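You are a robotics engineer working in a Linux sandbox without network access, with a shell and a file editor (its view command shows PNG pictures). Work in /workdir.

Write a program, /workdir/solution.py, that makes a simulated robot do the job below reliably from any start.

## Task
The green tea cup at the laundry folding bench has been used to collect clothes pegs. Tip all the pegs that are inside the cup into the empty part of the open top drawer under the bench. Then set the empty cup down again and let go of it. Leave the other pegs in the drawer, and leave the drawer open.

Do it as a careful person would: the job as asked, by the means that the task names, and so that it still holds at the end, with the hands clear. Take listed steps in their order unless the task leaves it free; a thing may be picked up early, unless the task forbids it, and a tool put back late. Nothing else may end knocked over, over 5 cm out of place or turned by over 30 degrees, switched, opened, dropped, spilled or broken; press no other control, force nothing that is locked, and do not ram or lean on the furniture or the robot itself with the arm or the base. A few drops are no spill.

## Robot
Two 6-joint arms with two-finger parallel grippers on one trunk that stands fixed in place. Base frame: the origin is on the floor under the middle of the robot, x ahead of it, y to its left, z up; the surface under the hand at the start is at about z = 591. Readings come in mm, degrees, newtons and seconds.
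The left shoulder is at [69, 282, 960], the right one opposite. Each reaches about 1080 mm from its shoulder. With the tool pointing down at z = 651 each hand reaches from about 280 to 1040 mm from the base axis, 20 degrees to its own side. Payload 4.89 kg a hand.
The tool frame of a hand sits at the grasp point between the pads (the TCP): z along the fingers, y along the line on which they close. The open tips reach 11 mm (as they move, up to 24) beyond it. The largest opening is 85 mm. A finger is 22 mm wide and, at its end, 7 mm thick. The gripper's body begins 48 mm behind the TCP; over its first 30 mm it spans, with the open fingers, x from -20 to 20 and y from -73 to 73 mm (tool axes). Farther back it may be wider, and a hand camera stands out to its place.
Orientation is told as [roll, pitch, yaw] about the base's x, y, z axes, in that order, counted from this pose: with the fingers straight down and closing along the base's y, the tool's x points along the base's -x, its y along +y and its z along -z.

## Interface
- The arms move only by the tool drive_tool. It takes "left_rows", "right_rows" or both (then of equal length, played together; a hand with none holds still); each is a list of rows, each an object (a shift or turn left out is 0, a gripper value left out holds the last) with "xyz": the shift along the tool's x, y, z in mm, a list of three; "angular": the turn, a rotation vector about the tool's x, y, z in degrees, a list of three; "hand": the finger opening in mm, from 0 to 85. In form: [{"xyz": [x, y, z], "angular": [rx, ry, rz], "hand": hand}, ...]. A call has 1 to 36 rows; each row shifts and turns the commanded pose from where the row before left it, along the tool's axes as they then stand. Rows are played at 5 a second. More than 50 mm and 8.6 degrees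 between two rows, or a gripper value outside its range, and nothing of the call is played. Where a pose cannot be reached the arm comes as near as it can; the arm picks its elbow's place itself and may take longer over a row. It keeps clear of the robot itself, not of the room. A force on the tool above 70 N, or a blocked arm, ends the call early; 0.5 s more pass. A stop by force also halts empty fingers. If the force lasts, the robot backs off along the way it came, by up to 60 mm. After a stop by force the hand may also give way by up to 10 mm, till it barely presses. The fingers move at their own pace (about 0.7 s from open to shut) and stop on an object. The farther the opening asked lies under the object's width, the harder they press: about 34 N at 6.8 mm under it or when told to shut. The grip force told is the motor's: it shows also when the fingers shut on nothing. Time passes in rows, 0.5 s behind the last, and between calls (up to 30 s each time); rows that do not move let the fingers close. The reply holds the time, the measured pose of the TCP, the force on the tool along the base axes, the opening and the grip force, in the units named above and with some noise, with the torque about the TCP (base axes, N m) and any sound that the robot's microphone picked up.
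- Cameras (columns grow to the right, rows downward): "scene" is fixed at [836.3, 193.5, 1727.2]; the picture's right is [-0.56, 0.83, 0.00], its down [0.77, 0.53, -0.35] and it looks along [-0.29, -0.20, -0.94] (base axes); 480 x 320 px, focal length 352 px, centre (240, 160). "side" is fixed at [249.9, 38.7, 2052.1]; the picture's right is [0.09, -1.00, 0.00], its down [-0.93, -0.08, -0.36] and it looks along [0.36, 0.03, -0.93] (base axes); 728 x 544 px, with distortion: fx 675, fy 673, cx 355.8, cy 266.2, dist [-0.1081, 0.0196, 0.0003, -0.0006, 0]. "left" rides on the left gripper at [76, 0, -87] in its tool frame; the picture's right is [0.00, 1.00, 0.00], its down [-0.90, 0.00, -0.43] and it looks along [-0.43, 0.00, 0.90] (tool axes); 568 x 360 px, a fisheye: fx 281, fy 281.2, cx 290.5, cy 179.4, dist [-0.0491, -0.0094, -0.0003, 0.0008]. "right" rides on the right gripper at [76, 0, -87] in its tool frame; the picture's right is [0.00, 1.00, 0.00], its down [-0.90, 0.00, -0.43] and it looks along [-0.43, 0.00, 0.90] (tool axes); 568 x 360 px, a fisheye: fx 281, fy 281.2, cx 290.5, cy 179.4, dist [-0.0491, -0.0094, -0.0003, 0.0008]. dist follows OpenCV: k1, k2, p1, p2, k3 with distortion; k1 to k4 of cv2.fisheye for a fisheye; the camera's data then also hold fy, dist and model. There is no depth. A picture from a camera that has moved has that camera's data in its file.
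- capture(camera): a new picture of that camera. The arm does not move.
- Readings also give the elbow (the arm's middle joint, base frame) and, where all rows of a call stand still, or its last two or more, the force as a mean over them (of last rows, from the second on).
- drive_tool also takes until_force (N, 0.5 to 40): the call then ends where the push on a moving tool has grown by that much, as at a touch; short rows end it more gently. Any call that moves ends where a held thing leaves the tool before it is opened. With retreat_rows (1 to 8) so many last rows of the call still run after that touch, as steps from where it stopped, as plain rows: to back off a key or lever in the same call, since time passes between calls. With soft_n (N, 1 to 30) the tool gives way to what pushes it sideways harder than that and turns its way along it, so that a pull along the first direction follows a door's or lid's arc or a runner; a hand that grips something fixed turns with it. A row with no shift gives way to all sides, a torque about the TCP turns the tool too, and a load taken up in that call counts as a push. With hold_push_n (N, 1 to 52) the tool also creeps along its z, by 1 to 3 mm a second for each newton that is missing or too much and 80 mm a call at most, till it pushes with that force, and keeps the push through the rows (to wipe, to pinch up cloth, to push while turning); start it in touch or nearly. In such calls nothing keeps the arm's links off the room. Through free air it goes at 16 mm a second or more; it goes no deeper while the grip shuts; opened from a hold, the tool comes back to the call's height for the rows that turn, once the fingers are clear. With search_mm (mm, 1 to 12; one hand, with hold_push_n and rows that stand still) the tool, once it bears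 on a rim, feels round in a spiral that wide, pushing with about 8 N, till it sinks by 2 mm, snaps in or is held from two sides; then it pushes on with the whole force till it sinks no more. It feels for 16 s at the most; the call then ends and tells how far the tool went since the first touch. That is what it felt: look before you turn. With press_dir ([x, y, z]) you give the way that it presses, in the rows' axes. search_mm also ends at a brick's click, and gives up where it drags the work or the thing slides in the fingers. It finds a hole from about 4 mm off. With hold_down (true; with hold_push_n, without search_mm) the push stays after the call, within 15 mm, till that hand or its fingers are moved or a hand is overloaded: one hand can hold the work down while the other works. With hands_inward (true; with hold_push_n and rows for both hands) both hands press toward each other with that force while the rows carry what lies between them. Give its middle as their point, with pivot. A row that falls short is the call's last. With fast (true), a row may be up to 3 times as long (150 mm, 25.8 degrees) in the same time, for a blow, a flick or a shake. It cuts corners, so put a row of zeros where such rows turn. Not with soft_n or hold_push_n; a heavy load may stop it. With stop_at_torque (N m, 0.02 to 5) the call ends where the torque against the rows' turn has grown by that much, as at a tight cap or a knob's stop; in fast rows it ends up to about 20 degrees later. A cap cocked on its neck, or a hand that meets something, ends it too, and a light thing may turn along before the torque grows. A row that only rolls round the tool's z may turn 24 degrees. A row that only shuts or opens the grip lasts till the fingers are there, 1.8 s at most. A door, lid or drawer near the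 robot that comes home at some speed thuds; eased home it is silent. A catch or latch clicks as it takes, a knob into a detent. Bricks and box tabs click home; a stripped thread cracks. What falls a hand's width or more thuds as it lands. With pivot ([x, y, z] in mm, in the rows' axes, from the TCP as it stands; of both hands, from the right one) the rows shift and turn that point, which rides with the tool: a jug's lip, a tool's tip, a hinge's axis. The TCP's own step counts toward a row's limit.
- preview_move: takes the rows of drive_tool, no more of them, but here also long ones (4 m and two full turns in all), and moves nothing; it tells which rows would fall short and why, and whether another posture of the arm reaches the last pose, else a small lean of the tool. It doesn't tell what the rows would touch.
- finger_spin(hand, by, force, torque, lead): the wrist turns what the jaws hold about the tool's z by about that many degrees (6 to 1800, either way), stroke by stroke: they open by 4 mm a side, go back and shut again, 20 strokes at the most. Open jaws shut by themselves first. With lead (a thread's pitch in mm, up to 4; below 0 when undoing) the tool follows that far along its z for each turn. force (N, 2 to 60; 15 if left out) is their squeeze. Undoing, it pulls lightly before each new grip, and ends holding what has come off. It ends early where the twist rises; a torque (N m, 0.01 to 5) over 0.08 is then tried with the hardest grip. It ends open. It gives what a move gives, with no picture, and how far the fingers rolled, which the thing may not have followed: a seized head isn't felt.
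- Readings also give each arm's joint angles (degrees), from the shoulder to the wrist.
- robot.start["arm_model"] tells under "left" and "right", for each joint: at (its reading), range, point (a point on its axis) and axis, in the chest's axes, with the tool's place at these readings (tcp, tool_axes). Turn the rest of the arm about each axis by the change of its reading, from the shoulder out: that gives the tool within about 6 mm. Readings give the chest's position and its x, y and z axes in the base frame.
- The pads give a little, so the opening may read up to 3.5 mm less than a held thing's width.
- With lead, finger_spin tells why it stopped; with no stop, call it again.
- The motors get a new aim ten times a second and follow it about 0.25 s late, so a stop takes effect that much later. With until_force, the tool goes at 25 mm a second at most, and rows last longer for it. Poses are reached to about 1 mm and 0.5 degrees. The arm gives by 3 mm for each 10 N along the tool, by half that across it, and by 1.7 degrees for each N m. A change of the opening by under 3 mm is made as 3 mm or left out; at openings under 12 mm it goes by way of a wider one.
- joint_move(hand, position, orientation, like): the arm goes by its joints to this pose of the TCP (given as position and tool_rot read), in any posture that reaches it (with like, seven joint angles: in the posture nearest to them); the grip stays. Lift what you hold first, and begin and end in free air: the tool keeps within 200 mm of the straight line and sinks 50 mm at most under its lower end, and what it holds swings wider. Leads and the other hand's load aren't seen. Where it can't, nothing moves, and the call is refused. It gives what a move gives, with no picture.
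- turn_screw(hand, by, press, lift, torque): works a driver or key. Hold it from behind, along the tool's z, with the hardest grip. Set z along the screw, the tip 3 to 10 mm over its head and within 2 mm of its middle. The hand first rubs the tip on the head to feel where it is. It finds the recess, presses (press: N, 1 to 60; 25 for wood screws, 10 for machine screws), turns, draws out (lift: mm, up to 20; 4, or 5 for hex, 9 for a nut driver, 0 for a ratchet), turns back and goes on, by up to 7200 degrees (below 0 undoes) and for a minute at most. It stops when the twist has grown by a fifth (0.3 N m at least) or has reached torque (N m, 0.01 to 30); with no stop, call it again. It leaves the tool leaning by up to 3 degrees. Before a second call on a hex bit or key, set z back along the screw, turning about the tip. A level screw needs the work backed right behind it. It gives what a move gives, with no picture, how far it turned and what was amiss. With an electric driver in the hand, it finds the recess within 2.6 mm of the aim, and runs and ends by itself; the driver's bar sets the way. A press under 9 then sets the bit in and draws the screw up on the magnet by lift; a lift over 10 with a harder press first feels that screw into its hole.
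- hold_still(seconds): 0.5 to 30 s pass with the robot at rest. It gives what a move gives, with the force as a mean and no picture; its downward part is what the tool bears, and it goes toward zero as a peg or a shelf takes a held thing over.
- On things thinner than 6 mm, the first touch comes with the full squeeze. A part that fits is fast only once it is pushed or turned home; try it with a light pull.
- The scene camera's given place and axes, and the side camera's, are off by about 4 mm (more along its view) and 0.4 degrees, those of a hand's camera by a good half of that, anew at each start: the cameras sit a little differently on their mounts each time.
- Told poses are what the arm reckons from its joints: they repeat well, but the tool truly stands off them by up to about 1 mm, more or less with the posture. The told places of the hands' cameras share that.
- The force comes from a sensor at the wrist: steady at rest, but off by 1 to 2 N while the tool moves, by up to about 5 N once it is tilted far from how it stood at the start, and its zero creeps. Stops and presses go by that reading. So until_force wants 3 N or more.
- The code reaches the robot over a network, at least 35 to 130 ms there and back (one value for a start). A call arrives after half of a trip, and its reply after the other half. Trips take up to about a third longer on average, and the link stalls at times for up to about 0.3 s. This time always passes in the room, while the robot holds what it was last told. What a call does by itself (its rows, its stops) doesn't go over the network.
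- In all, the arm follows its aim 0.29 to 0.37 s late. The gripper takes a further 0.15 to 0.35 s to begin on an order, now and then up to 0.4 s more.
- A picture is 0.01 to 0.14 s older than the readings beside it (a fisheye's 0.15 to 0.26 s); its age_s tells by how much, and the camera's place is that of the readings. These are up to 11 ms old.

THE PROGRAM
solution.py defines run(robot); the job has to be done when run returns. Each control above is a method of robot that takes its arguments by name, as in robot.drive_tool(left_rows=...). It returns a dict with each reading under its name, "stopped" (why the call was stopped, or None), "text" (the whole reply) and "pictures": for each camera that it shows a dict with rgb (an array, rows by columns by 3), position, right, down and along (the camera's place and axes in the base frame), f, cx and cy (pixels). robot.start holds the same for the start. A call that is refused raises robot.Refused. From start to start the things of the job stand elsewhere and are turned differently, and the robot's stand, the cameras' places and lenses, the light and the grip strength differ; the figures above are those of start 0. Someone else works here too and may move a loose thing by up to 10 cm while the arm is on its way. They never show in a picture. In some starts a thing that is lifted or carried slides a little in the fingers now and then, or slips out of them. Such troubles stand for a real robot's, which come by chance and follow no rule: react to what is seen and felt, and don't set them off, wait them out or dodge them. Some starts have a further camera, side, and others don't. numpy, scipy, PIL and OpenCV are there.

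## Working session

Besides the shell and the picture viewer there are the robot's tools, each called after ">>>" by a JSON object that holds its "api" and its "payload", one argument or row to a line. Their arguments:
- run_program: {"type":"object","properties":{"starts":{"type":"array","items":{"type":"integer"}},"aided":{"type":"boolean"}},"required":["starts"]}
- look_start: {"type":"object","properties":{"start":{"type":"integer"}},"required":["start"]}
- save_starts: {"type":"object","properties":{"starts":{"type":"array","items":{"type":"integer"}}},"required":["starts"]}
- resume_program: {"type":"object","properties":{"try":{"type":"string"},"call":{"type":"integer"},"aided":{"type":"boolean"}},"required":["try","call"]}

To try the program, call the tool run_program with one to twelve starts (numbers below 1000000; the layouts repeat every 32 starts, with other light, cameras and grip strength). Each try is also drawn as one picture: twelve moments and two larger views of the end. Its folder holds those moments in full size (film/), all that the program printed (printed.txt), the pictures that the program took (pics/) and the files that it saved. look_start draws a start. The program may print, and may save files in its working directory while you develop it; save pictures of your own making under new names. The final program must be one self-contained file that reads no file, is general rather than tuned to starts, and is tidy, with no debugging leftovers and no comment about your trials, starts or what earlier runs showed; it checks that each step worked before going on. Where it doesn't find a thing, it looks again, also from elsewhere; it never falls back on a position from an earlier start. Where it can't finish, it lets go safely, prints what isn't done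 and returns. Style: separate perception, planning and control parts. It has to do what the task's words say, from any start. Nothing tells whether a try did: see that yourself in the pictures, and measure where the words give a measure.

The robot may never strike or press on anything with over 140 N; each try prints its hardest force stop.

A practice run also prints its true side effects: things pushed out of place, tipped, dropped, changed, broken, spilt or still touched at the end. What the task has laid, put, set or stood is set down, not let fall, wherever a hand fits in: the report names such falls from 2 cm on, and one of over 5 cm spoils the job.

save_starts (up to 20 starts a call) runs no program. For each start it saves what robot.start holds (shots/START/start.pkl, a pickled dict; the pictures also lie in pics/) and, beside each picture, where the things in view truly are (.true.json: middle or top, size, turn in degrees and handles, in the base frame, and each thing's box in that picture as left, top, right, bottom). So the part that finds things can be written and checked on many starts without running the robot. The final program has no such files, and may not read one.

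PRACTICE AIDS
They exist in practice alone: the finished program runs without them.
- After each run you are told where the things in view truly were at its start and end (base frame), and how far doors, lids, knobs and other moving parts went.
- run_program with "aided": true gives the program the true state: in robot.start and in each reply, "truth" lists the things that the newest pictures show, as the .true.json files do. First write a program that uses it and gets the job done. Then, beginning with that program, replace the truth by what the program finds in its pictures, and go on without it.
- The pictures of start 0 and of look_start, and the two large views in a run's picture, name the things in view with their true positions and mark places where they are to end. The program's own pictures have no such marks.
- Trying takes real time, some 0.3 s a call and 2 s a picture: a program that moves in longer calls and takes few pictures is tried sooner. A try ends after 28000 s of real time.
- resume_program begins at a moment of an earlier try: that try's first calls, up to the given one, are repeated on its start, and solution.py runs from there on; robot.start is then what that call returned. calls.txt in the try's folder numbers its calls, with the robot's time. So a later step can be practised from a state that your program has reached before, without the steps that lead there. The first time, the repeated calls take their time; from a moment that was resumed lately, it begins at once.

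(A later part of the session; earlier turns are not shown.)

```bash
cd /workdir && ls && ls src tools runs && cat tools/build.sh && cat src/a_head.py && cat src/b_perc.py
```

```text
__pycache__
exp
pics
runs
shots
solution.py
src
start0
tools
v
runs:
003_start0
004_start1
004_start2
004_start3
004_start4
004_start5
004_start6
005_start6
006_start0
007_start0
008_start4
009_start10
009_start11
009_start12
009_start13
009_start14
009_start15
009_start25
009_start28
009_start6
009_start7
009_start8
009_start9

src:
a_head.py
b_perc.py
c_plan.py
d_ctrl.py
e_job.py

tools:
build.sh
cam.py
data.py
devwrap.py
inhand.py
kin.py
mont.py
pk.py
pm.py
summ.py
t1.py
t10.py
t11.py
t12.py
t13.py
t14.py
t15.py
t16.py
t17.py
t18.py
t2.py
t3.py
t4.py
t5.py
t6.py
t7.py
t8.py
t9.py
#!/bin/bash
cd /workdir
cat src/a_head.py src/b_perc.py src/c_plan.py src/d_ctrl.py src/e_job.py > solution.py
[ "$1" = dev ] && cat tools/devwrap.py >> solution.py
python3 -m py_compile solution.py && wc -l solution.py
"""Tip the clothes pegs out of the green cup into the empty part of the open drawer.

The parts are: geometry, perception (drawer, cup, pegs), planning (arm model,
clearances, route), control (rows for the arm) and the job that ties them together.
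Lengths are in mm and angles in degrees, in the base frame unless told otherwise.
"""
import itertools
from dataclasses import dataclass, replace

import cv2
import numpy as np
from scipy import ndimage
from scipy.spatial.transform import Rotation

# The chest of drawers; heights are above the room's floor.
BENCH_TOP, BENCH_UNDERSIDE, BENCH_DEPTH = 850.0, 820.0, 600.0
FRONT_TOP, FRONT_THICKNESS, FRONT_HALF_WIDTH = 817.0, 18.0, 318.0
WALL_TOP, WALL_THICKNESS, BOX_HALF_WIDTH = 706.0, 12.0, 298.0
DRAWER_FLOOR, DRAWER_UNDERSIDE = 591.0, 570.0

# The cup's outside as (height above its foot, radius), and its mouth.
CUP_PROFILE = np.array([[1.0, 21.0], [8.0, 28.0], [18.0, 30.5], [45.0, 32.0], [76.0, 34.5], [78.0, 33.5]])
CUP_HEIGHT, CUP_RADIUS, MOUTH_RADIUS = 78.0, 34.5, 30.5
GRIP_HEIGHT = 50.0  # above the cup's foot

# The hand and the wrist as balls (x, y, z, radius) in the tool's frame.
FINGER_BALLS = np.array(
    [[0, side * y, z, radius] for side in (-1, 1)
     for y, z, radius in ((44, 6, 13), (44, -12, 13), (50, -34, 22), (50, -58, 23), (48, -78, 23))]
    + [[0, 0, -74, 27]], float)
HAND_BALLS = np.concatenate(
    [FINGER_BALLS, [[85, 0, -102, 24], [55, 0, -115, 12]],
     [[-40, y, z, 15] for y in (-10, 10) for z in (-92, -115)],
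     [[0, 0, z, 41] for z in (-110, -140, -170, -200, -235, -262)]])

UP = np.array([0.0, 0.0, 1.0])
TOOL_DOWN = np.diag([-1.0, 1.0, -1.0])


# ---------------------------------------------------------------- geometry

def norm(v):
    return np.linalg.norm(v, axis=-1)


def unit(v):
    return v / np.maximum(norm(v), 1e-9)[..., None]


def dot(a, b):
    return (a * b).sum(-1)


def wrap(angle):
    return (angle + 180.0) % 360.0 - 180.0


def angle_about(axis, a, b):
    """The signed angle from a to b as seen along the axis."""
    return np.degrees(np.arctan2(dot(np.cross(a, b), axis), dot(a, b) - dot(a, axis) * dot(b, axis)))


def turn(vector):
    """The matrix of a rotation vector."""
    return Rotation.from_rotvec(vector, degrees=True).as_matrix()


def turn_between(a, b):
    """The rotation vector, in a's axes, that takes the axes a to the axes b."""
    return Rotation.from_matrix(a.T @ b).as_rotvec(degrees=True)


def circle(count):
    angles = np.linspace(0.0, 2.0 * np.pi, count, endpoint=False)
    return np.stack([np.cos(angles), np.sin(angles)], -1)


def across(axis):
    """Two unit vectors square to the axis and to each other."""
    first = unit(np.cross(axis, np.eye(3)[np.argmin(np.abs(axis))]))
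    return np.array([first, np.cross(axis, first)])


@dataclass
class Drawer:
    """The open drawer. Its frame sits on the room's floor under the middle of the
    front's outer face, with x toward the bench and y to the left."""
    x: float
    y: float
    yaw: float
    gap: float  # from the front's outer face to the bench's edge

    @property
    def axes(self):
        return turn(self.yaw * UP)

    def to_base(self, points):
        return np.asarray(points) @ self.axes.T + [self.x, self.y, 0.0]

    def from_base(self, points):
        return (np.asarray(points) - [self.x, self.y, 0.0]) @ self.axes


@dataclass
class Cup:
    foot: np.ndarray  # the middle of its underside
    axis: np.ndarray  # from the foot toward the mouth

    def at(self, height):
        return self.foot + height * self.axis

    def rings(self, profile, count=48):
        spokes = circle(count) @ across(self.axis)
        return np.concatenate([self.at(height) + radius * spokes for height, radius in profile])

    @property
    def lean(self):
        return np.degrees(np.arccos(np.clip(self.axis[2], -1.0, 1.0)))



@dataclass
class Hold:
    """How the cup sits in the fingers."""
    pitch: float  # the fingers' angle below level when the cup is upright
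    height: float = GRIP_HEIGHT  # of the TCP above the cup's foot
    ahead: float = 0.0  # how far the cup's axis lies beyond the TCP

    @classmethod
    def of(cls, cup, pose):
        foot, (x, _, z) = (cup.foot - pose[0]) @ pose[1], cup.axis @ pose[1]
        return cls(np.degrees(np.arctan2(-z, x)), -foot @ [x, 0.0, z], foot @ [-z, 0.0, x])

    def cup_at(self, pose=(np.zeros(3), np.eye(3))):
        """The cup with the tool at this pose; without one, in the tool's frame."""
        axis, _, forward = (pose[1] @ turn([0.0, self.pitch, 0.0])).T
        return Cup(pose[0] + self.ahead * forward - self.height * axis, axis)


# ---------------------------------------------------------------- perception

class View:
    """One picture with its camera's geometry."""

    def __init__(self, picture):
        self.rgb = cv2.GaussianBlur(np.asarray(picture["rgb"], np.float32), (0, 0), 0.7)
        self.eye = np.array(picture["position"], float)
        self.axes = np.array([picture["right"], picture["down"], picture["along"]], float)
        self.focal = np.array([picture["f"], picture.get("fy", picture["f"])], float)
        self.centre = np.array([picture["cx"], picture["cy"]], float) - 0.5
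        self.fisheye = picture.get("model") == "fisheye"
        self.dist = np.zeros(5) if picture.get("dist") is None else np.array(picture["dist"], float)

    def project(self, points):
        """The pixels of the points, and which of them lie in the picture."""
        x, y, z = np.moveaxis((points - self.eye) @ self.axes.T, -1, 0)
        side = np.hypot(x, y) + 1e-9
        angle = np.arctan2(side, z)
        if self.fisheye:
            scale = angle * np.polyval([*self.dist[3::-1], 1.0], angle ** 2) / side
            u, v = x * scale, y * scale
        else:
            k1, k2, p1, p2, k3 = self.dist
            x, y = x / np.maximum(z, 1.0), y / np.maximum(z, 1.0)
            r2 = x * x + y * y
            scale = np.polyval([k3, k2, k1, 1.0], r2)
            u = x * scale + 2 * p1 * x * y + p2 * (r2 + 2 * x * x)
            v = y * scale + 2 * p2 * x * y + p1 * (r2 + 2 * y * y)
        pixels = np.stack([u, v], -1) * self.focal + self.centre
        inside = (pixels >= 1).all(-1) & (pixels <= np.array(self.rgb.shape[1::-1]) - 2).all(-1)
        return pixels, inside & (angle < 1.03)

    def ray(self, pixel):
        matrix = np.array([[self.focal[0], 0, self.centre[0]], [0, self.focal[1], self.centre[1]], [0, 0, 1]])
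        undistort = cv2.fisheye.undistortPoints if self.fisheye else cv2.undistortPoints
        x, y = undistort(np.array([[pixel]], float), matrix, self.dist).ravel()
        return unit(np.array([x, y, 1.0]) @ self.axes)

    def colours(self, points):
        """The colours at a two-dimensional array of points, and which of them are seen."""
        pixels, seen = self.project(points)
        pixels = np.clip(pixels, -1, 1e4).astype(np.float32)
        return cv2.remap(self.rgb, pixels, None, cv2.INTER_LINEAR, borderMode=cv2.BORDER_REPLICATE), seen


def greenness(rgb):
    return (rgb[..., 1] - np.maximum(rgb[..., 0], rgb[..., 2])) / (rgb[..., 1] + 20.0)


def green_beyond(rgb):
    """For lines of colours: the most green that is still to come along each line. So the
    cup's gold band and the gleam on its rim don't pass for its outline."""
    green = (rgb[..., 1] - 0.5 * (rgb[..., 0] + rgb[..., 2])) / (rgb[..., 1] + 30.0)
    return np.maximum.accumulate(np.minimum(green, 0.25)[:, ::-1], axis=1)[:, ::-1]


def paleness(rgb):
    """High for white and grey, low for wood."""
    return 0.5 * np.log((rgb[..., 2] + 20.0) / (rgb[..., 0] + 20.0))


def trace_outline(view, points, outward, quality, reach):
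    """Looks across an expected outline, reach pixels each way, for the edge at which
    the quality drops. Gives the rays to the edge and how clear it is there (0 to 1)."""
    steps = np.arange(-reach - 3.0, reach + 3.1, 0.5)
    sight = unit(points - view.eye)
    rays = sight[:, None] + outward[:, None] * steps[:, None] / view.focal[0]
    rgb, seen = view.colours(view.eye + 100.0 * rays)
    level = quality(rgb)
    drop = np.clip((level[:, :-12] - level[:, 12:]) / 0.12, 0.0, 1.0)
    contrast = norm(rgb[:, 4:-8] - rgb[:, 8:-4]) / (rgb[:, 6:-6].mean(-1).mean(-1, keepdims=True) + 20.0)
    strength = ndimage.gaussian_filter1d(drop * contrast * seen[:, :-12] * seen[:, 12:], 1.0, axis=1)
    best = strength.argmax(1)
    rows = np.arange(len(points))
    return unit(rays[rows, best + 6]), np.clip(strength[rows, best] / 0.2, 0.0, 1.0)


def fit_outline(views, outline, guess, leeway, quality, reaches):
    """Moves a model till its outline lies on the edges in the pictures.

    outline(values, eye) gives points of the outline, their outward directions and which
    of them the eye can see. Gives the values and, for each view, the share of the
    outline that was found."""
    guess, stiffness = np.array(guess, float), np.diag(1.0 / np.square(leeway))
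    values = guess
    for reach in reaches:
        misses, slopes, weights, counts = [], [], [], []
        for view in views:
            points, outward, usable = outline(values, view.eye)
            rays, clarity = trace_outline(view, points, outward, quality, reach)
            trials = [points] + [outline(values + nudge, view.eye)[0] for nudge in 0.1 * np.eye(len(values))]
            miss = dot(unit(np.array(trials) - view.eye) - rays, outward) * view.focal[0]
            misses.append(miss[0])
            slopes.append((miss[1:] - miss[0]).T / 0.1)
            weights.append(clarity * usable)
            counts.append(max(usable.sum(), 1))
        miss, slope, weight = np.concatenate(misses), np.concatenate(slopes), np.concatenate(weights)
        step = np.zeros(len(values))
        for spread in np.geomspace(reach, max(1.0, reach / 6.0), 8):
            pull = slope.T * weight / (1.0 + ((miss + slope @ step) / spread) ** 2) ** 2
            step = -np.linalg.solve(pull @ slope + stiffness, pull @ miss + stiffness @ (values - guess))
        values = values + step
    found = [((np.abs(miss + slope @ step) < 2.0) & (weight > 0.4)).sum() / count
             for miss, slope, weight, count in zip(misses, slopes, weights, counts)]
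    return values, np.array(found)


def drawer_outline(values, eye):
    """Where the pale drawer borders on the wood of the floor and of the bench."""
    drawer = Drawer(*values)
    x, y, _ = local = drawer.from_base(eye)
    half, wide = BOX_HALF_WIDTH, FRONT_HALF_WIDTH
    bench_z = BENCH_TOP if x > drawer.gap else BENCH_UNDERSIDE
    edges = [([0, -wide, FRONT_TOP], [0, wide, FRONT_TOP], [-1, 0, 1], x > 0),
             ([drawer.gap, -half, bench_z], [drawer.gap, half, bench_z], [1, 0, 0], True)]
    for side in (-1, 1):
        edges.append(([30, side * half, WALL_TOP], [220, side * half, WALL_TOP], [0, side, 1], side * y < half))
        edges.append(([0, side * wide, WALL_TOP + 20], [0, side * wide, FRONT_TOP], [0, side, 0], side * y < wide))
    points, outward, usable = [], [], []
    for first, last, away, outlined in edges:
        line = np.linspace(first, last, 30 if first[2] == last[2] else 10)
        normal = unit(np.cross(line[-1] - line[0], line - local))
        over_bench = line + (local - line) * ((BENCH_TOP - line[:, 2]) / (local[2] - line[:, 2]))[:, None]
        points.append(line)
        outward.append(normal * np.sign(normal @ away)[:, None])
        usable.append(outlined & ((over_bench[:, 0] < drawer.gap - 10) | (first[0] == drawer.gap)))
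    return drawer.to_base(np.concatenate(points)), np.concatenate(outward) @ drawer.axes.T, np.concatenate(usable)


def fit_drawer(views, guess):
    """The drawer as its edges in the views have it, and how well they were found."""
    values, found = fit_outline(views, drawer_outline, [guess.x, guess.y, guess.yaw, guess.gap],
                                [20.0, 20.0, 3.0, 20.0], paleness, (8, 5, 3))
    return Drawer(*values), found


def edge_field(views, grid, height):
    """The edges of all views, laid on a level plane: their direction at twice its
    angle (two layers) and the way in which the colour turns from pale to wood (two more)."""
    points = np.dstack([grid, np.full(grid.shape[:2], height)])
    field = np.zeros(grid.shape[:2] + (4,), np.float32)
    for view in views:
        rgb, seen = view.colours(points)
        rgb = cv2.GaussianBlur(rgb, (0, 0), 0.8)
        gx, gy = np.gradient(np.log(rgb + 20.0), axis=(0, 1))
        power = (dot(gx, gx) + dot(gy, gy))[..., None]
        direction = np.dstack([dot(gx, gx) - dot(gy, gy), 2 * dot(gx, gy)]) / (power + 0.015)
        slope = np.dstack(np.gradient(-paleness(rgb)))
        slope /= norm(slope)[..., None] + 0.03
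        field += np.dstack([direction, slope]) * ndimage.binary_erosion(seen, iterations=2)[..., None]
    return cv2.GaussianBlur(field, (0, 0), 0.8)


def search_drawer(views):
    """The most drawer-like place within the arms' reach, from a vote of edges."""
    cell, half = 7.0, 150
    middle = np.array([400.0, 0.0])
    ticks = np.arange(-half, half + 1.0)
    cells = np.dstack(np.meshgrid(ticks, ticks, indexing="ij"))
    fields = [edge_field(views, middle + cell * cells, height) for height in (FRONT_TOP, BENCH_TOP - 8, WALL_TOP)]

    def shifted(image, x, y):
        return np.roll(image, (-round(x / cell), -round(y / cell)), (0, 1))

    best = (-np.inf, None)
    for yaw in np.arange(-120.0, 121.0, 1.5):
        axes = turn(yaw * UP)[:2, :2]
        where = (cells @ axes.T + half)[..., ::-1].astype(np.float32)
        front, bench, walls = [cv2.remap(field, where, None, cv2.INTER_LINEAR) for field in fields]
        twice = turn(2 * yaw * UP)[:2, 0]
        long, short = (round(2 * BOX_HALF_WIDTH / cell), 1), (1, round(180 / cell))
        score = cv2.blur(front[..., :2] @ twice - front[..., 2:] @ axes[:, 0], long)
        for side in (-1, 1):
            wall = cv2.blur(side * walls[..., 2:] @ axes[:, 1] - walls[..., :2] @ twice, short)
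            score += 0.5 * shifted(wall, 120, side * BOX_HALF_WIDTH)
        edge = cv2.blur(bench[..., :2] @ twice + bench[..., 2:] @ axes[:, 0], long)
        gaps = np.arange(28, 58) * cell
        scores = np.array([score + shifted(edge, gap, 0) for gap in gaps])
        k, i, j = np.unravel_index(scores.argmax(), scores.shape)
        if scores[k, i, j] > best[0]:
            best = (scores[k, i, j], Drawer(*(middle + cell * axes @ cells[i, j]), yaw, gaps[k]))
    return best[1]


def cup_outline(cup, eye):
    """The points of the cup that stand out farthest to each side as the eye sees it."""
    points = cup.rings(CUP_PROFILE, 96)
    sight = unit(cup.at(0.75 * CUP_HEIGHT) - eye)
    flat = (points - eye) / ((points - eye) @ sight)[:, None]
    ways = circle(60) @ across(sight)
    points = points[(flat @ ways.T).argmax(0)]
    rays = unit(points - eye)
    return points, unit(np.cross(np.cross(ways, sight), -rays)), np.ones(len(points), bool)


def fit_cup(views, guess, reaches, rise=10.0, lean=1e-3):
    """The cup as its outline in the views has it, and how well that was found.
    rise and lean tell how freely its height and its axis may differ from the guess."""
    sideways = across(guess.axis)

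    def placed(values):
        axis = unit(guess.axis + np.radians(values[3:]) @ sideways)
        return Cup(guess.at(CUP_HEIGHT) + values[:3] - CUP_HEIGHT * axis, axis)

    values, found = fit_outline(views, lambda trial, eye: cup_outline(placed(trial), eye), np.zeros(5),
                                [20.0, 20.0, rise, lean, lean], green_beyond, reaches)
    return placed(values), found


def green_patches(view):
    """The convex outlines of the green patches in a picture."""
    mask = ndimage.binary_opening(greenness(view.rgb) > 0.08).astype(np.uint8)
    for bridge in (3, 7, 13):
        joined = cv2.morphologyEx(mask, cv2.MORPH_CLOSE, np.ones((bridge, bridge), np.uint8))
        for contour in cv2.findContours(joined, cv2.RETR_EXTERNAL, cv2.CHAIN_APPROX_SIMPLE)[0]:
            if cv2.contourArea(contour) > 80:
                yield cv2.convexHull(contour).astype(np.float32)


def middle_of(polygon):
    moments = cv2.moments(polygon)
    return np.array([moments["m10"], moments["m01"]]) / moments["m00"]


def match_patch(view, patch, height, axis=UP):
    """The cup with its middle at that height that would make this patch, and how well
    the two overlap (0 to 1)."""
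    aim = middle_of(patch)
    for _ in range(3):
        ray = view.ray(aim)
        if ray[2] > -0.1:
            return None, 0.0
        cup = Cup(view.eye + ray * (height - view.eye[2]) / ray[2] - 0.5 * CUP_HEIGHT * axis, axis)
        shape = cv2.convexHull(view.project(cup.rings(CUP_PROFILE))[0].astype(np.float32))
        aim = aim + middle_of(patch) - middle_of(shape)
    shared = cv2.intersectConvexConvex(patch, shape)[0]
    return cup, shared / (cv2.contourArea(patch) + cv2.contourArea(shape) - shared)


def search_cup(views, drawer):
    """Roughly where the cup stands on the bench, by the best of the views, or None."""
    best = (0.6, None)
    for view in views:
        for patch in green_patches(view):
            cup, overlap = match_patch(view, patch, BENCH_TOP + 15.0 + 0.5 * CUP_HEIGHT)
            if overlap > best[0] and 0.0 < drawer.from_base(cup.foot)[0] - drawer.gap < BENCH_DEPTH:
                best = (overlap, cup)
    return best[1]


def floor_marks(view, drawer, hand_pose):
    """Where small things lie on the drawer's floor, as points in the drawer's frame,
    and the stretch along the drawer that the view shows."""
    inner = BOX_HALF_WIDTH - WALL_THICKNESS - 14.0
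    xs, ys = np.arange(42.0, drawer.gap + 20.0, 2.0), np.arange(-inner, inner, 2.0)
    grid = np.dstack([*np.meshgrid(xs, ys, indexing="ij"), np.full((len(xs), len(ys)), DRAWER_FLOOR + 6.0)])
    points = drawer.to_base(grid)
    rgb, seen = view.colours(points)
    eye = drawer.from_base(view.eye)
    for height, low, high in ((FRONT_TOP, FRONT_THICKNESS + 8.0, np.inf), (BENCH_TOP, -np.inf, drawer.gap - 8.0),
                              (BENCH_UNDERSIDE, -np.inf, drawer.gap - 8.0)):
        x = grid[..., 0] + (eye[0] - grid[..., 0]) * (height - DRAWER_FLOOR) / (eye[2] - DRAWER_FLOOR)
        seen &= (low < x) & (x < high)
    sight = unit(points - view.eye)
    for ball, radius in zip(hand_pose[0] + FINGER_BALLS[:, :3] @ hand_pose[1].T, FINGER_BALLS[:, 3]):
        seen &= norm(np.cross(sight, ball - view.eye)) > radius + 3.0
    level = np.log(rgb + 20.0)
    ground = np.dstack([ndimage.median_filter(layer, 17) for layer in np.moveaxis(level, -1, 0)])
    marked = (norm(level - ground) > 0.3) & seen
    labels, count = ndimage.label(marked)
    marked &= np.bincount(labels.ravel())[labels] >= 20
    shown = ys[seen.mean(0) > 0.5]
    return grid[marked][:, :2], ((shown.min(), shown.max()) if len(shown) else (0.0, 0.0))


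def empty_stretch(marks, shown):
    """The longest stretch along the drawer in which nothing lies."""
    stops = np.sort(np.concatenate([shown, np.clip(marks[:, 1], *shown)]))
    k = np.diff(stops).argmax()
    return stops[k], stops[k + 1]


def mouth_picture(view, cup):
    """What is seen through the cup's mouth, at two pixels to the mm, and the mouth's mask."""
    ticks = np.arange(-MOUTH_RADIUS, MOUTH_RADIUS, 0.5)
    grid = np.dstack(np.meshgrid(ticks, ticks))
    rgb, seen = view.colours(cup.at(CUP_HEIGHT) + grid @ across(cup.axis))
    return rgb, seen & (norm(grid) < MOUTH_RADIUS - 3.0)
```

```bash
cd /workdir && cat src/c_plan.py && cat src/d_ctrl.py
```

```text
# ---------------------------------------------------------------- planning
# A station is [x, y, z, heading, dip]: the TCP, the compass direction of the fingers and
# their angle below level. The jaws close level, and the camera is on top at small dips.
# The cup is gripped at a dip called the pitch, so that its tilt is dip minus pitch.

GRIP_HEIGHT = 50.0  # above the cup's foot
GRIP_SHORT = 0.0
LIFT = 35.0
LOOK_BACK, NEAR_BACK = 115.0, 70.0  # behind the grip, along the fingers
LEAST_CLEARANCE, AMPLE_CLEARANCE = 10.0, 24.0


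def poses_of(stations):
    stations = np.asarray(stations, float)
    angles = np.stack([stations[..., 3], stations[..., 4] + 90.0, np.full(stations.shape[:-1], 180.0)], -1)
    axes = Rotation.from_euler("ZYZ", angles.reshape(-1, 3), degrees=True).as_matrix()
    return stations[..., :3], axes.reshape(stations.shape[:-1] + (3, 3))


def moved(station, back=0.0, up=0.0):
    """The station drawn back along the fingers, and raised."""
    position, axes = poses_of(station)
    return np.r_[position - back * axes[:, 2] + up * UP, station[3:]]


def between(stations, step=25.0, swing=4.0):
    """The stations that follow the first one, with evenly spaced ones between them."""
    path = []
    for first, last in zip(stations, stations[1:]):
        change = np.r_[last[:3] - first[:3], wrap(last[3] - first[3]), last[4] - first[4]]
        count = int(max(norm(change[:3]) / step, norm(change[3:]) / swing)) + 1
        path += [first + change * k / count for k in range(1, count + 1)]


class Arm:
    """One arm's kinematics, in the posture that it starts in: elbow up, wrist unflipped."""

    JOINTS = [0, 1, 3, 4, 5, 6]
    MOST_FOLD = 146.0  # of the fifth joint; beyond it the open fingers come too near the wrist

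    def __init__(self, start, side):
        model = start["arm_model"][side]
        chest_axes, self.chest = np.array(start["chest axes"]), np.array(start["chest position"])
        self.points = np.array(model["point"])[self.JOINTS] @ chest_axes + self.chest
        self.spins = unit(np.array(model["axis"])[self.JOINTS] @ chest_axes)
        self.home = np.array(model["at"])[self.JOINTS]
        self.limits = np.array(model["range"])[self.JOINTS]
        self.limits[4] = np.clip(self.limits[4], 90.0 - 72.0, self.MOST_FOLD)
        self.home_pose = (np.array(model["tcp"]) @ chest_axes + self.chest, (np.array(model["tool_axes"]) @ chest_axes).T)

        self.base, self.normal = self.points[0], self.spins[1]
        tcp, axes = self.home_pose
        self.hand_length = dot(tcp - self.points[4], axes[:, 2])
        chain = np.array([*self.points[1:4], tcp - self.hand_length * axes[:, 2]])
        self.offsets = (chain - self.base) @ self.normal
        links = np.diff(chain - self.offsets[:, None] * self.normal, axis=0)
        self.lengths = norm(links)
        self.flip = np.sign(dot(np.cross(axes[:, 2], self.normal), links[2]))
        self.senses = np.sign(dot(self.spins, np.array([UP, *[self.normal] * 3, links[2], axes[:, 2]])))
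        self.zero = self.bends(self.normal, *unit(links), axes)

    def bends(self, normal, upper, fore, wrist, axes):
        fingers = axes[..., 2]
        return np.stack([angle_about(UP, self.normal, normal), angle_about(normal, UP, upper),
                         angle_about(normal, upper, fore), angle_about(normal, fore, wrist),
                         angle_about(wrist, normal, fingers), angle_about(fingers, wrist, axes[..., 0])], -1)

    def pose_at(self, joints):
        position, axes = self.home_pose
        for point, spin, change in list(zip(self.points, self.spins, joints - self.home))[::-1]:
            rotation = turn(spin * change)
            position, axes = point + rotation @ (position - point), rotation @ axes
        return position, axes

    def solve(self, position, axes):
        """For tool poses: the joint angles, whether they can be used, and the corners of
        the arm from the wrist's middle to the shoulder."""
        upper_length, fore_length, wrist_length = self.lengths
        middle = position - self.hand_length * axes[..., 2]
        x, y, _ = np.moveaxis(middle - self.base, -1, 0)
        ahead = np.sqrt(np.maximum(x * x + y * y - self.offsets[3] ** 2, 1.0))
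        bearing = np.arctan2(y, x) - np.arctan2(self.offsets[3], ahead)
        normal = np.stack([-np.sin(bearing), np.cos(bearing), np.zeros_like(bearing)], -1)
        sideways = np.cross(axes[..., 2], normal)
        wrist = self.flip * unit(sideways)
        span = middle - wrist_length * wrist - self.base - self.offsets[3] * normal
        cosine = (dot(span, span) + upper_length ** 2 - fore_length ** 2) / (2 * upper_length * norm(span))
        cosine = np.clip(cosine, -1.0, 1.0)[..., None]
        upper = cosine * unit(span) + np.sqrt(1.0 - cosine ** 2) * np.cross(unit(span), normal)
        fore = unit(span - upper_length * upper)
        joints = self.home + self.senses * (self.bends(normal, upper, fore, wrist, axes) - self.zero)
        joints = self.limits.mean(1) + wrap(joints - self.limits.mean(1))
        spare = np.minimum(joints - self.limits[:, 0] - [4, 4, 8, 4, 4, 2], self.limits[:, 1] - joints - 3.0)
        usable = (spare.min(-1) > 0) & (ahead > 100.0)
        elbow = self.base + upper_length * upper
        corners = [middle, middle - wrist_length * wrist, self.base + span + self.offsets[1] * normal,
                   elbow + self.offsets[1] * normal, elbow + self.offsets[0] * normal,
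                   self.base + self.offsets[0] * normal]
        return joints, usable, corners

    @staticmethod
    def balls(position, axes, corners):
        """Balls (x, y, z, radius) that cover the hand with the wrist, and the rest of the arm."""
        def along(first, last, count, radius, beyond=0.0):
            centres = np.linspace(first, last + beyond * unit(last - first), count, axis=-2)
            return np.concatenate([centres, np.full(centres.shape[:-1] + (1,), radius)], -1)

        centres = position[..., None, :] + HAND_BALLS[:, :3] @ np.swapaxes(axes, -1, -2)
        hand = np.concatenate([centres, np.broadcast_to(HAND_BALLS[:, 3:], centres.shape[:-1] + (1,))], -1)
        middle, wrist, fore, elbow, upper, shoulder = corners
        return (np.concatenate([hand, along(middle, wrist, 4, 43.0, 22.0), along(wrist, fore, 5, 43.0, 22.0)], -2),
                np.concatenate([along(fore, elbow, 10, 45.0), along(elbow, upper, 3, 62.0),
                                along(upper, shoulder, 8, 58.0)], -2))


def box_gaps(points, boxes):
    """How far each point is from the nearest of the boxes, each given as two corners."""
    points = points[..., None, :]
    return norm(np.maximum(np.maximum(boxes[:, 0] - points, points - boxes[:, 1]), 0.0)).min(-1)


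def ball_gaps(first, second):
    """The least gap between two sets of balls."""
    first, second = first[..., :, None, :], second[..., None, :, :]
    return (norm(first[..., :3] - second[..., :3]) - first[..., 3] - second[..., 3]).min((-1, -2))


@dataclass
class Route:
    pitch: float
    grip: np.ndarray  # the station at which the cup is taken
    carry: list  # stations from the lifted cup to above the drawer
    tip: list  # stations from above the drawer down to the floor, and on as the cup tilts
    clearance: float


class Planner:
    """Finds moves of one arm that keep clear of the furniture, the robot and its other arm."""

    def __init__(self, arm, other_arm, drawer, cup):
        self.arm, self.drawer = arm, drawer
        gap, half, far = drawer.gap, BOX_HALF_WIDTH, 2000.0
        self.furniture = np.array([
            [[gap, -far, 0], [gap + BENCH_DEPTH, far, BENCH_TOP + 3]],
            [[gap + 40, -far, 0], [gap + BENCH_DEPTH, far, BENCH_TOP + 8]],
            [[gap + BENCH_DEPTH - 60, -far, 0], [far, far, far]],
            [[0, -FRONT_HALF_WIDTH, 0], [FRONT_THICKNESS, FRONT_HALF_WIDTH, FRONT_TOP]],
            [[-35, -70, 0], [FRONT_THICKNESS + WALL_THICKNESS, 70, WALL_TOP + 15]],
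            [[0, -half, 0], [FRONT_THICKNESS + WALL_THICKNESS, half, WALL_TOP]],
            [[0, -half, 0], [gap, WALL_THICKNESS - half, WALL_TOP]],
            [[0, half - WALL_THICKNESS, 0], [gap, half, WALL_TOP]],
            [[0, -half, 0], [gap, half, DRAWER_FLOOR]]])
        # Whatever the cup stands on may spread out around it.
        y = drawer.from_base(cup.foot)[1]
        self.support = np.array([[[gap + 40, y - 500, 0], [gap + BENCH_DEPTH, y + 120, cup.foot[2]]]])
        self.trunk = arm.chest + np.array([[[-120, -555, -260], [165, 555, -160]], [[-115, -30, -160], [-55, 30, 700]]])
        self.fixed = np.concatenate([*Arm.balls(*other_arm.home_pose, other_arm.solve(*other_arm.home_pose)[2]),
                                     [[*(a.base + z * UP), 70.0] for a in (arm, other_arm) for z in (-110, -40, 20)]])

    def assess(self, position, axes, pitch=None):
        """The clearance at each pose, far below zero where the arm can't take it, and the
        joint angles. With a pitch the hand holds the cup."""
        joints, usable, corners = self.arm.solve(position, axes)
        clearance = np.full(usable.shape, -1e3)
        position, axes = position[usable], axes[usable]
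        hand, arm = Arm.balls(position, axes, [corner[usable] for corner in corners])
        balls = np.concatenate([hand, arm], -2)
        local = self.drawer.from_base(balls[..., :3])
        gaps = [(box_gaps(local, np.concatenate([self.furniture, self.support])) - balls[..., 3]).min(-1),
                (box_gaps(balls[..., :3], self.trunk) - balls[..., 3]).min(-1),
                ball_gaps(balls[:, :-8], self.fixed) - 15.0,
                ball_gaps(hand[:, :len(HAND_BALLS)], arm)]
        if pitch is not None:
            rings = cup_in_hand(pitch).rings(CUP_PROFILE[[0, 3, 4]], 12)
            local = self.drawer.from_base(position[:, None] + rings @ np.swapaxes(axes, -1, -2))
            gaps.append(box_gaps(local, np.concatenate([self.furniture, self.support])).min(-1))
        clearance[usable] = np.min(gaps, 0)
        return clearance, joints

    def path_clearance(self, stations, pitch=None):
        clearance, joints = self.assess(*poses_of(np.vstack([stations[0], between(stations)])), pitch)
        return clearance.min() if np.abs(np.diff(joints, axis=0)).max() < 20.0 else -1e3

    def transit(self, joints, station, cup=None):
        """Poses that take the empty hand from these joint angles to the station, by as low
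        an arc as is clear, also of the cup; None if there is none."""
        goal, usable, _ = self.arm.solve(*poses_of(station))
        if not usable:
            return None
        count = int(np.abs(goal - joints).max() / 4.0) + 3
        shares = np.linspace(0.0, 1.0, count + 1)[1:]
        positions, axes = map(np.array, zip(*[self.arm.pose_at(joints + (goal - joints) * s) for s in shares]))
        for arc in (0.0, 40.0, 80.0, 140.0):
            raised = positions + arc * np.sin(np.pi * shares)[:, None] * UP
            clearance, _ = self.assess(raised, axes)
            if cup is not None:
                balls = np.concatenate(Arm.balls(raised, axes, self.arm.solve(raised, axes)[2]), -2)
                clearance = np.minimum(clearance, ball_gaps(balls, np.array([[*cup.at(45.0), 50.0]])))
            if clearance.min() >= min(AMPLE_CLEARANCE, clearance[0] - 2.0, clearance[-1] - 2.0) > 0.0:
                return list(zip(raised, axes))
        return None

    def lookouts(self):
        """Stations from which the hand's camera sees the whole drawer, the easiest first."""
        stations = np.array([[*self.drawer.to_base([0.55 * self.drawer.gap, side * 165.0, BENCH_TOP + 200.0]),
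                              self.drawer.yaw + side * 90.0 + skew, 90.0] for skew in (0, 20, -20) for side in (-1, 1)])
        clearance, _ = self.assess(*poses_of(stations))
        return stations[clearance > AMPLE_CLEARANCE]

    def grips(self, cup, pitch):
        """The stations at which the cup can be taken, each with its clearance and wrist roll."""
        grips = np.array([grip_on(cup, heading, pitch) for heading in np.arange(-180.0, 180.0, 2.0)])
        ways = np.array([[grip, moved(grip, up=LIFT), moved(grip, NEAR_BACK), moved(grip, LOOK_BACK, 25.0)]
                         for grip in grips])
        clearance, joints = self.assess(*poses_of(ways))
        # Joints near their stops count as a tight place.
        spare = np.minimum(joints - self.arm.limits[:, 0], self.arm.limits[:, 1] - joints) * [2, 2, 0.5, 2, 2.5, 1.2]
        clearance = np.minimum(clearance.min(1), 12.0 + spare.min((1, 2)))
        good = (clearance > LEAST_CLEARANCE) & (np.ptp(joints, axis=1).max(1) < 40.0)
        return list(zip(grips[good], clearance[good], joints[good, 0, 5]))

    def tipping(self, lip, heading, pitch, steps):
        """The stations at which the cup is tilted with its lip raised from this point,
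        for steps of (tilt, rise)."""
        ahead = turn(heading * UP)[:, 0]
        stations = []
        for tilt, rise in steps:
            sine, cosine = np.sin(np.radians(tilt)), np.cos(np.radians(tilt))
            to_lip = (CUP_HEIGHT - GRIP_HEIGHT) * (sine * ahead + cosine * UP) + CUP_RADIUS * (cosine * ahead - sine * UP)
            stations.append(moved(np.r_[lip + rise * UP - to_lip, heading, tilt + pitch], GRIP_SHORT))
        return stations

    def tips(self, stretch, pitch):
        """Ways to tip the cup so that the pegs land well inside the empty stretch, the best
        for each heading, with their clearance and a cost for height and for missing the middle."""
        middle, slide = np.mean(stretch), 55.0
        found = []
        for side, skew in itertools.product((-1, 1), (0, -10, 10, -20, 20)):
            heading = self.drawer.yaw + 90.0 * side + skew
            ways, costs = [], []
            for share, short, height in itertools.product((0.5, 0.58, 0.66), (0.0, 25.0), (38.0, 55.0, 80.0, 120.0, 190.0)):
                lip = self.drawer.to_base([share * self.drawer.gap, middle - side * (slide + short), DRAWER_FLOOR + height])
                ways.append(self.tipping(lip, heading, pitch, [(62, BENCH_TOP + 110.0 - lip[2]), (70, 110), (80, 10),
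                                                               (98, 0), (114, 0), (122, 20), (130, 65)]))
                costs.append(0.3 * height + 0.1 * short + 0.1 * abs(skew))
            clearance = self.assess(*poses_of(ways), pitch)[0].min(1)
            k = np.argmax(np.minimum(clearance, AMPLE_CLEARANCE) - costs - 1e3 * (clearance < LEAST_CLEARANCE))
            clearance = self.path_clearance(ways[k], pitch)
            if clearance > LEAST_CLEARANCE:
                found.append((ways[k], clearance, costs[k]))
        return found

    def carry(self, grip, above, pitch):
        """The clearest of a few ways from the lifted cup to above the drawer."""
        lifted = moved(grip, up=LIFT)
        ways = []
        for share, rise, tilt in itertools.product((0.3, 0.6), (10.0, 50.0), (10.0, 30.0)):
            via = lifted + share * np.r_[above[:3] - lifted[:3], wrap(above[3] - lifted[3]), 0.0]
            via[2], via[4] = lifted[2] + rise, pitch + tilt
            ways.append([lifted, via, above])
        clearances = [self.path_clearance(way, pitch) for way in ways]
        k = np.argmax(np.minimum(clearances, AMPLE_CLEARANCE))
        return ways[k], clearances[k]

    def route(self, cup, stretch):
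        """The best way to take the cup, carry it and tip it, or None."""
        options = []
        for pitch in (20.0, 24.0, 28.0, 32.0):
            grips = self.grips(cup, pitch)
            for tip, tip_clearance, cost in self.tips(stretch, pitch) if grips else []:
                roll = self.arm.solve(*poses_of(tip[0]))[0][5]
                for grip, grip_clearance, grip_roll in grips:
                    swing = abs(grip_roll - roll)
                    merit = min(grip_clearance, AMPLE_CLEARANCE) + min(tip_clearance, AMPLE_CLEARANCE) - cost
                    merit -= 0.05 * swing + 0.05 * abs(wrap(grip[3] - tip[0][3]))
                    if swing < 150.0:
                        options.append((merit, pitch, grip, tip, min(grip_clearance, tip_clearance)))
        options.sort(key=lambda option: -option[0])
        for _, pitch, grip, tip, clearance in options[:10] + options[10::max(1, len(options) // 60)]:
            carry, carry_clearance = self.carry(grip, tip[0], pitch)
            if carry_clearance > max(LEAST_CLEARANCE, clearance - 6.0):
                return Route(pitch, grip, carry, tip, min(clearance, carry_clearance))
        return None


def cup_in_hand(pitch):
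    """The cup in the tool's frame, when it is gripped as planned."""
    axis = np.array([np.cos(np.radians(pitch)), 0.0, -np.sin(np.radians(pitch))])
    return Cup(np.array([0.0, 0.0, GRIP_SHORT]) - GRIP_HEIGHT * axis, axis)


def grip_on(cup, heading, pitch):
    return moved(np.r_[cup.at(GRIP_HEIGHT), heading, pitch], GRIP_SHORT)


# ---------------------------------------------------------------- control

OPEN = 85.0
MOST_ROWS = 36
REST = {"xyz": [0.0, 0.0, 0.0]}


class Unfinished(Exception):
    """The job can't go on; the text tells why."""


class CupLost(Exception):
    """The cup has left the fingers."""


class Hand:
    """Drives one arm and keeps its latest readings."""

    def __init__(self, robot, side):
        self.robot, self.side, self.readings = robot, side, robot.start
        self.arm = Arm(robot.start, side)
        self.gripping = False

    def read(self, name):
        return np.array(self.readings[f"{self.side}_{name}"], float)

    @property
    def pose(self):
        axes = Rotation.from_euler("xyz", self.read("tool_rot"), degrees=True).as_matrix() @ TOOL_DOWN
        return self.read("position"), axes

    @property
    def joints(self):
        return self.read("joint angles")[Arm.JOINTS]

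    @property
    def holds_cup(self):
        return self.gripping and 1.5 * CUP_RADIUS < self.read("opening") < 2.2 * CUP_RADIUS

    def look(self, camera=None):
        camera = camera or self.side
        return View(self.robot.capture(camera=camera)["pictures"][camera])

    def drive(self, rows, **options):
        self.readings = self.robot.drive_tool(**{f"{self.side}_rows": rows}, **options)
        return self.readings["stopped"]

    def play(self, poses, step, **options):
        """Moves through the poses, by at most step mm a row. Gives why it stopped, or None."""
        position, axes = self.pose
        rows = []
        for goal, goal_axes in poses:
            shift, twist = goal - position, turn_between(axes, goal_axes)
            count = int(max(norm(shift) / step, norm(twist) / 7.0)) + 1
            for _ in range(count):
                rows.append({"xyz": (shift @ axes / count).tolist(), "angular": (twist / count).tolist()})
                axes = axes @ turn(twist / count)
            position = goal
        rows += [REST, REST]
        for first in range(0, len(rows), MOST_ROWS):
            stopped = self.drive(rows[first:first + MOST_ROWS], **options)
            if self.gripping and (not self.holds_cup or "left" in (stopped or "").replace("left hand", "")):
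                raise CupLost
            if stopped:
                return stopped
        return None

    def follow(self, poses, step=40.0):
        """Moves through free air, and makes sure that it has arrived."""
        poses = list(poses)
        stopped = self.play(poses, step)
        if stopped:
            raise Unfinished(f"the arm was {stopped}")
        (position, axes), (goal, goal_axes) = self.pose, poses[-1]
        if norm(goal - position) > 8.0 or norm(turn_between(axes, goal_axes)) > 3.0:
            raise Unfinished("the arm fell short of a pose")

    def travel(self, stations, step=25.0, swing=4.0):
        """Moves from the first of the stations, at which it stands, through the others."""
        self.follow(zip(*poses_of(between(stations, step, swing))))

    def feel_toward(self, station):
        """Creeps toward the station, and tells whether it touched something on the way."""
        return self.play([poses_of(station)], 3.0, until_force=4.0) is not None

    def close(self):
        self.drive([{"hand": 0.0}])
        self.gripping = True

    def open(self):
        self.gripping = False
        self.drive([{"hand": OPEN}])
        if self.read("opening") < OPEN - 5.0:
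            raise Unfinished("the fingers don't open")
```

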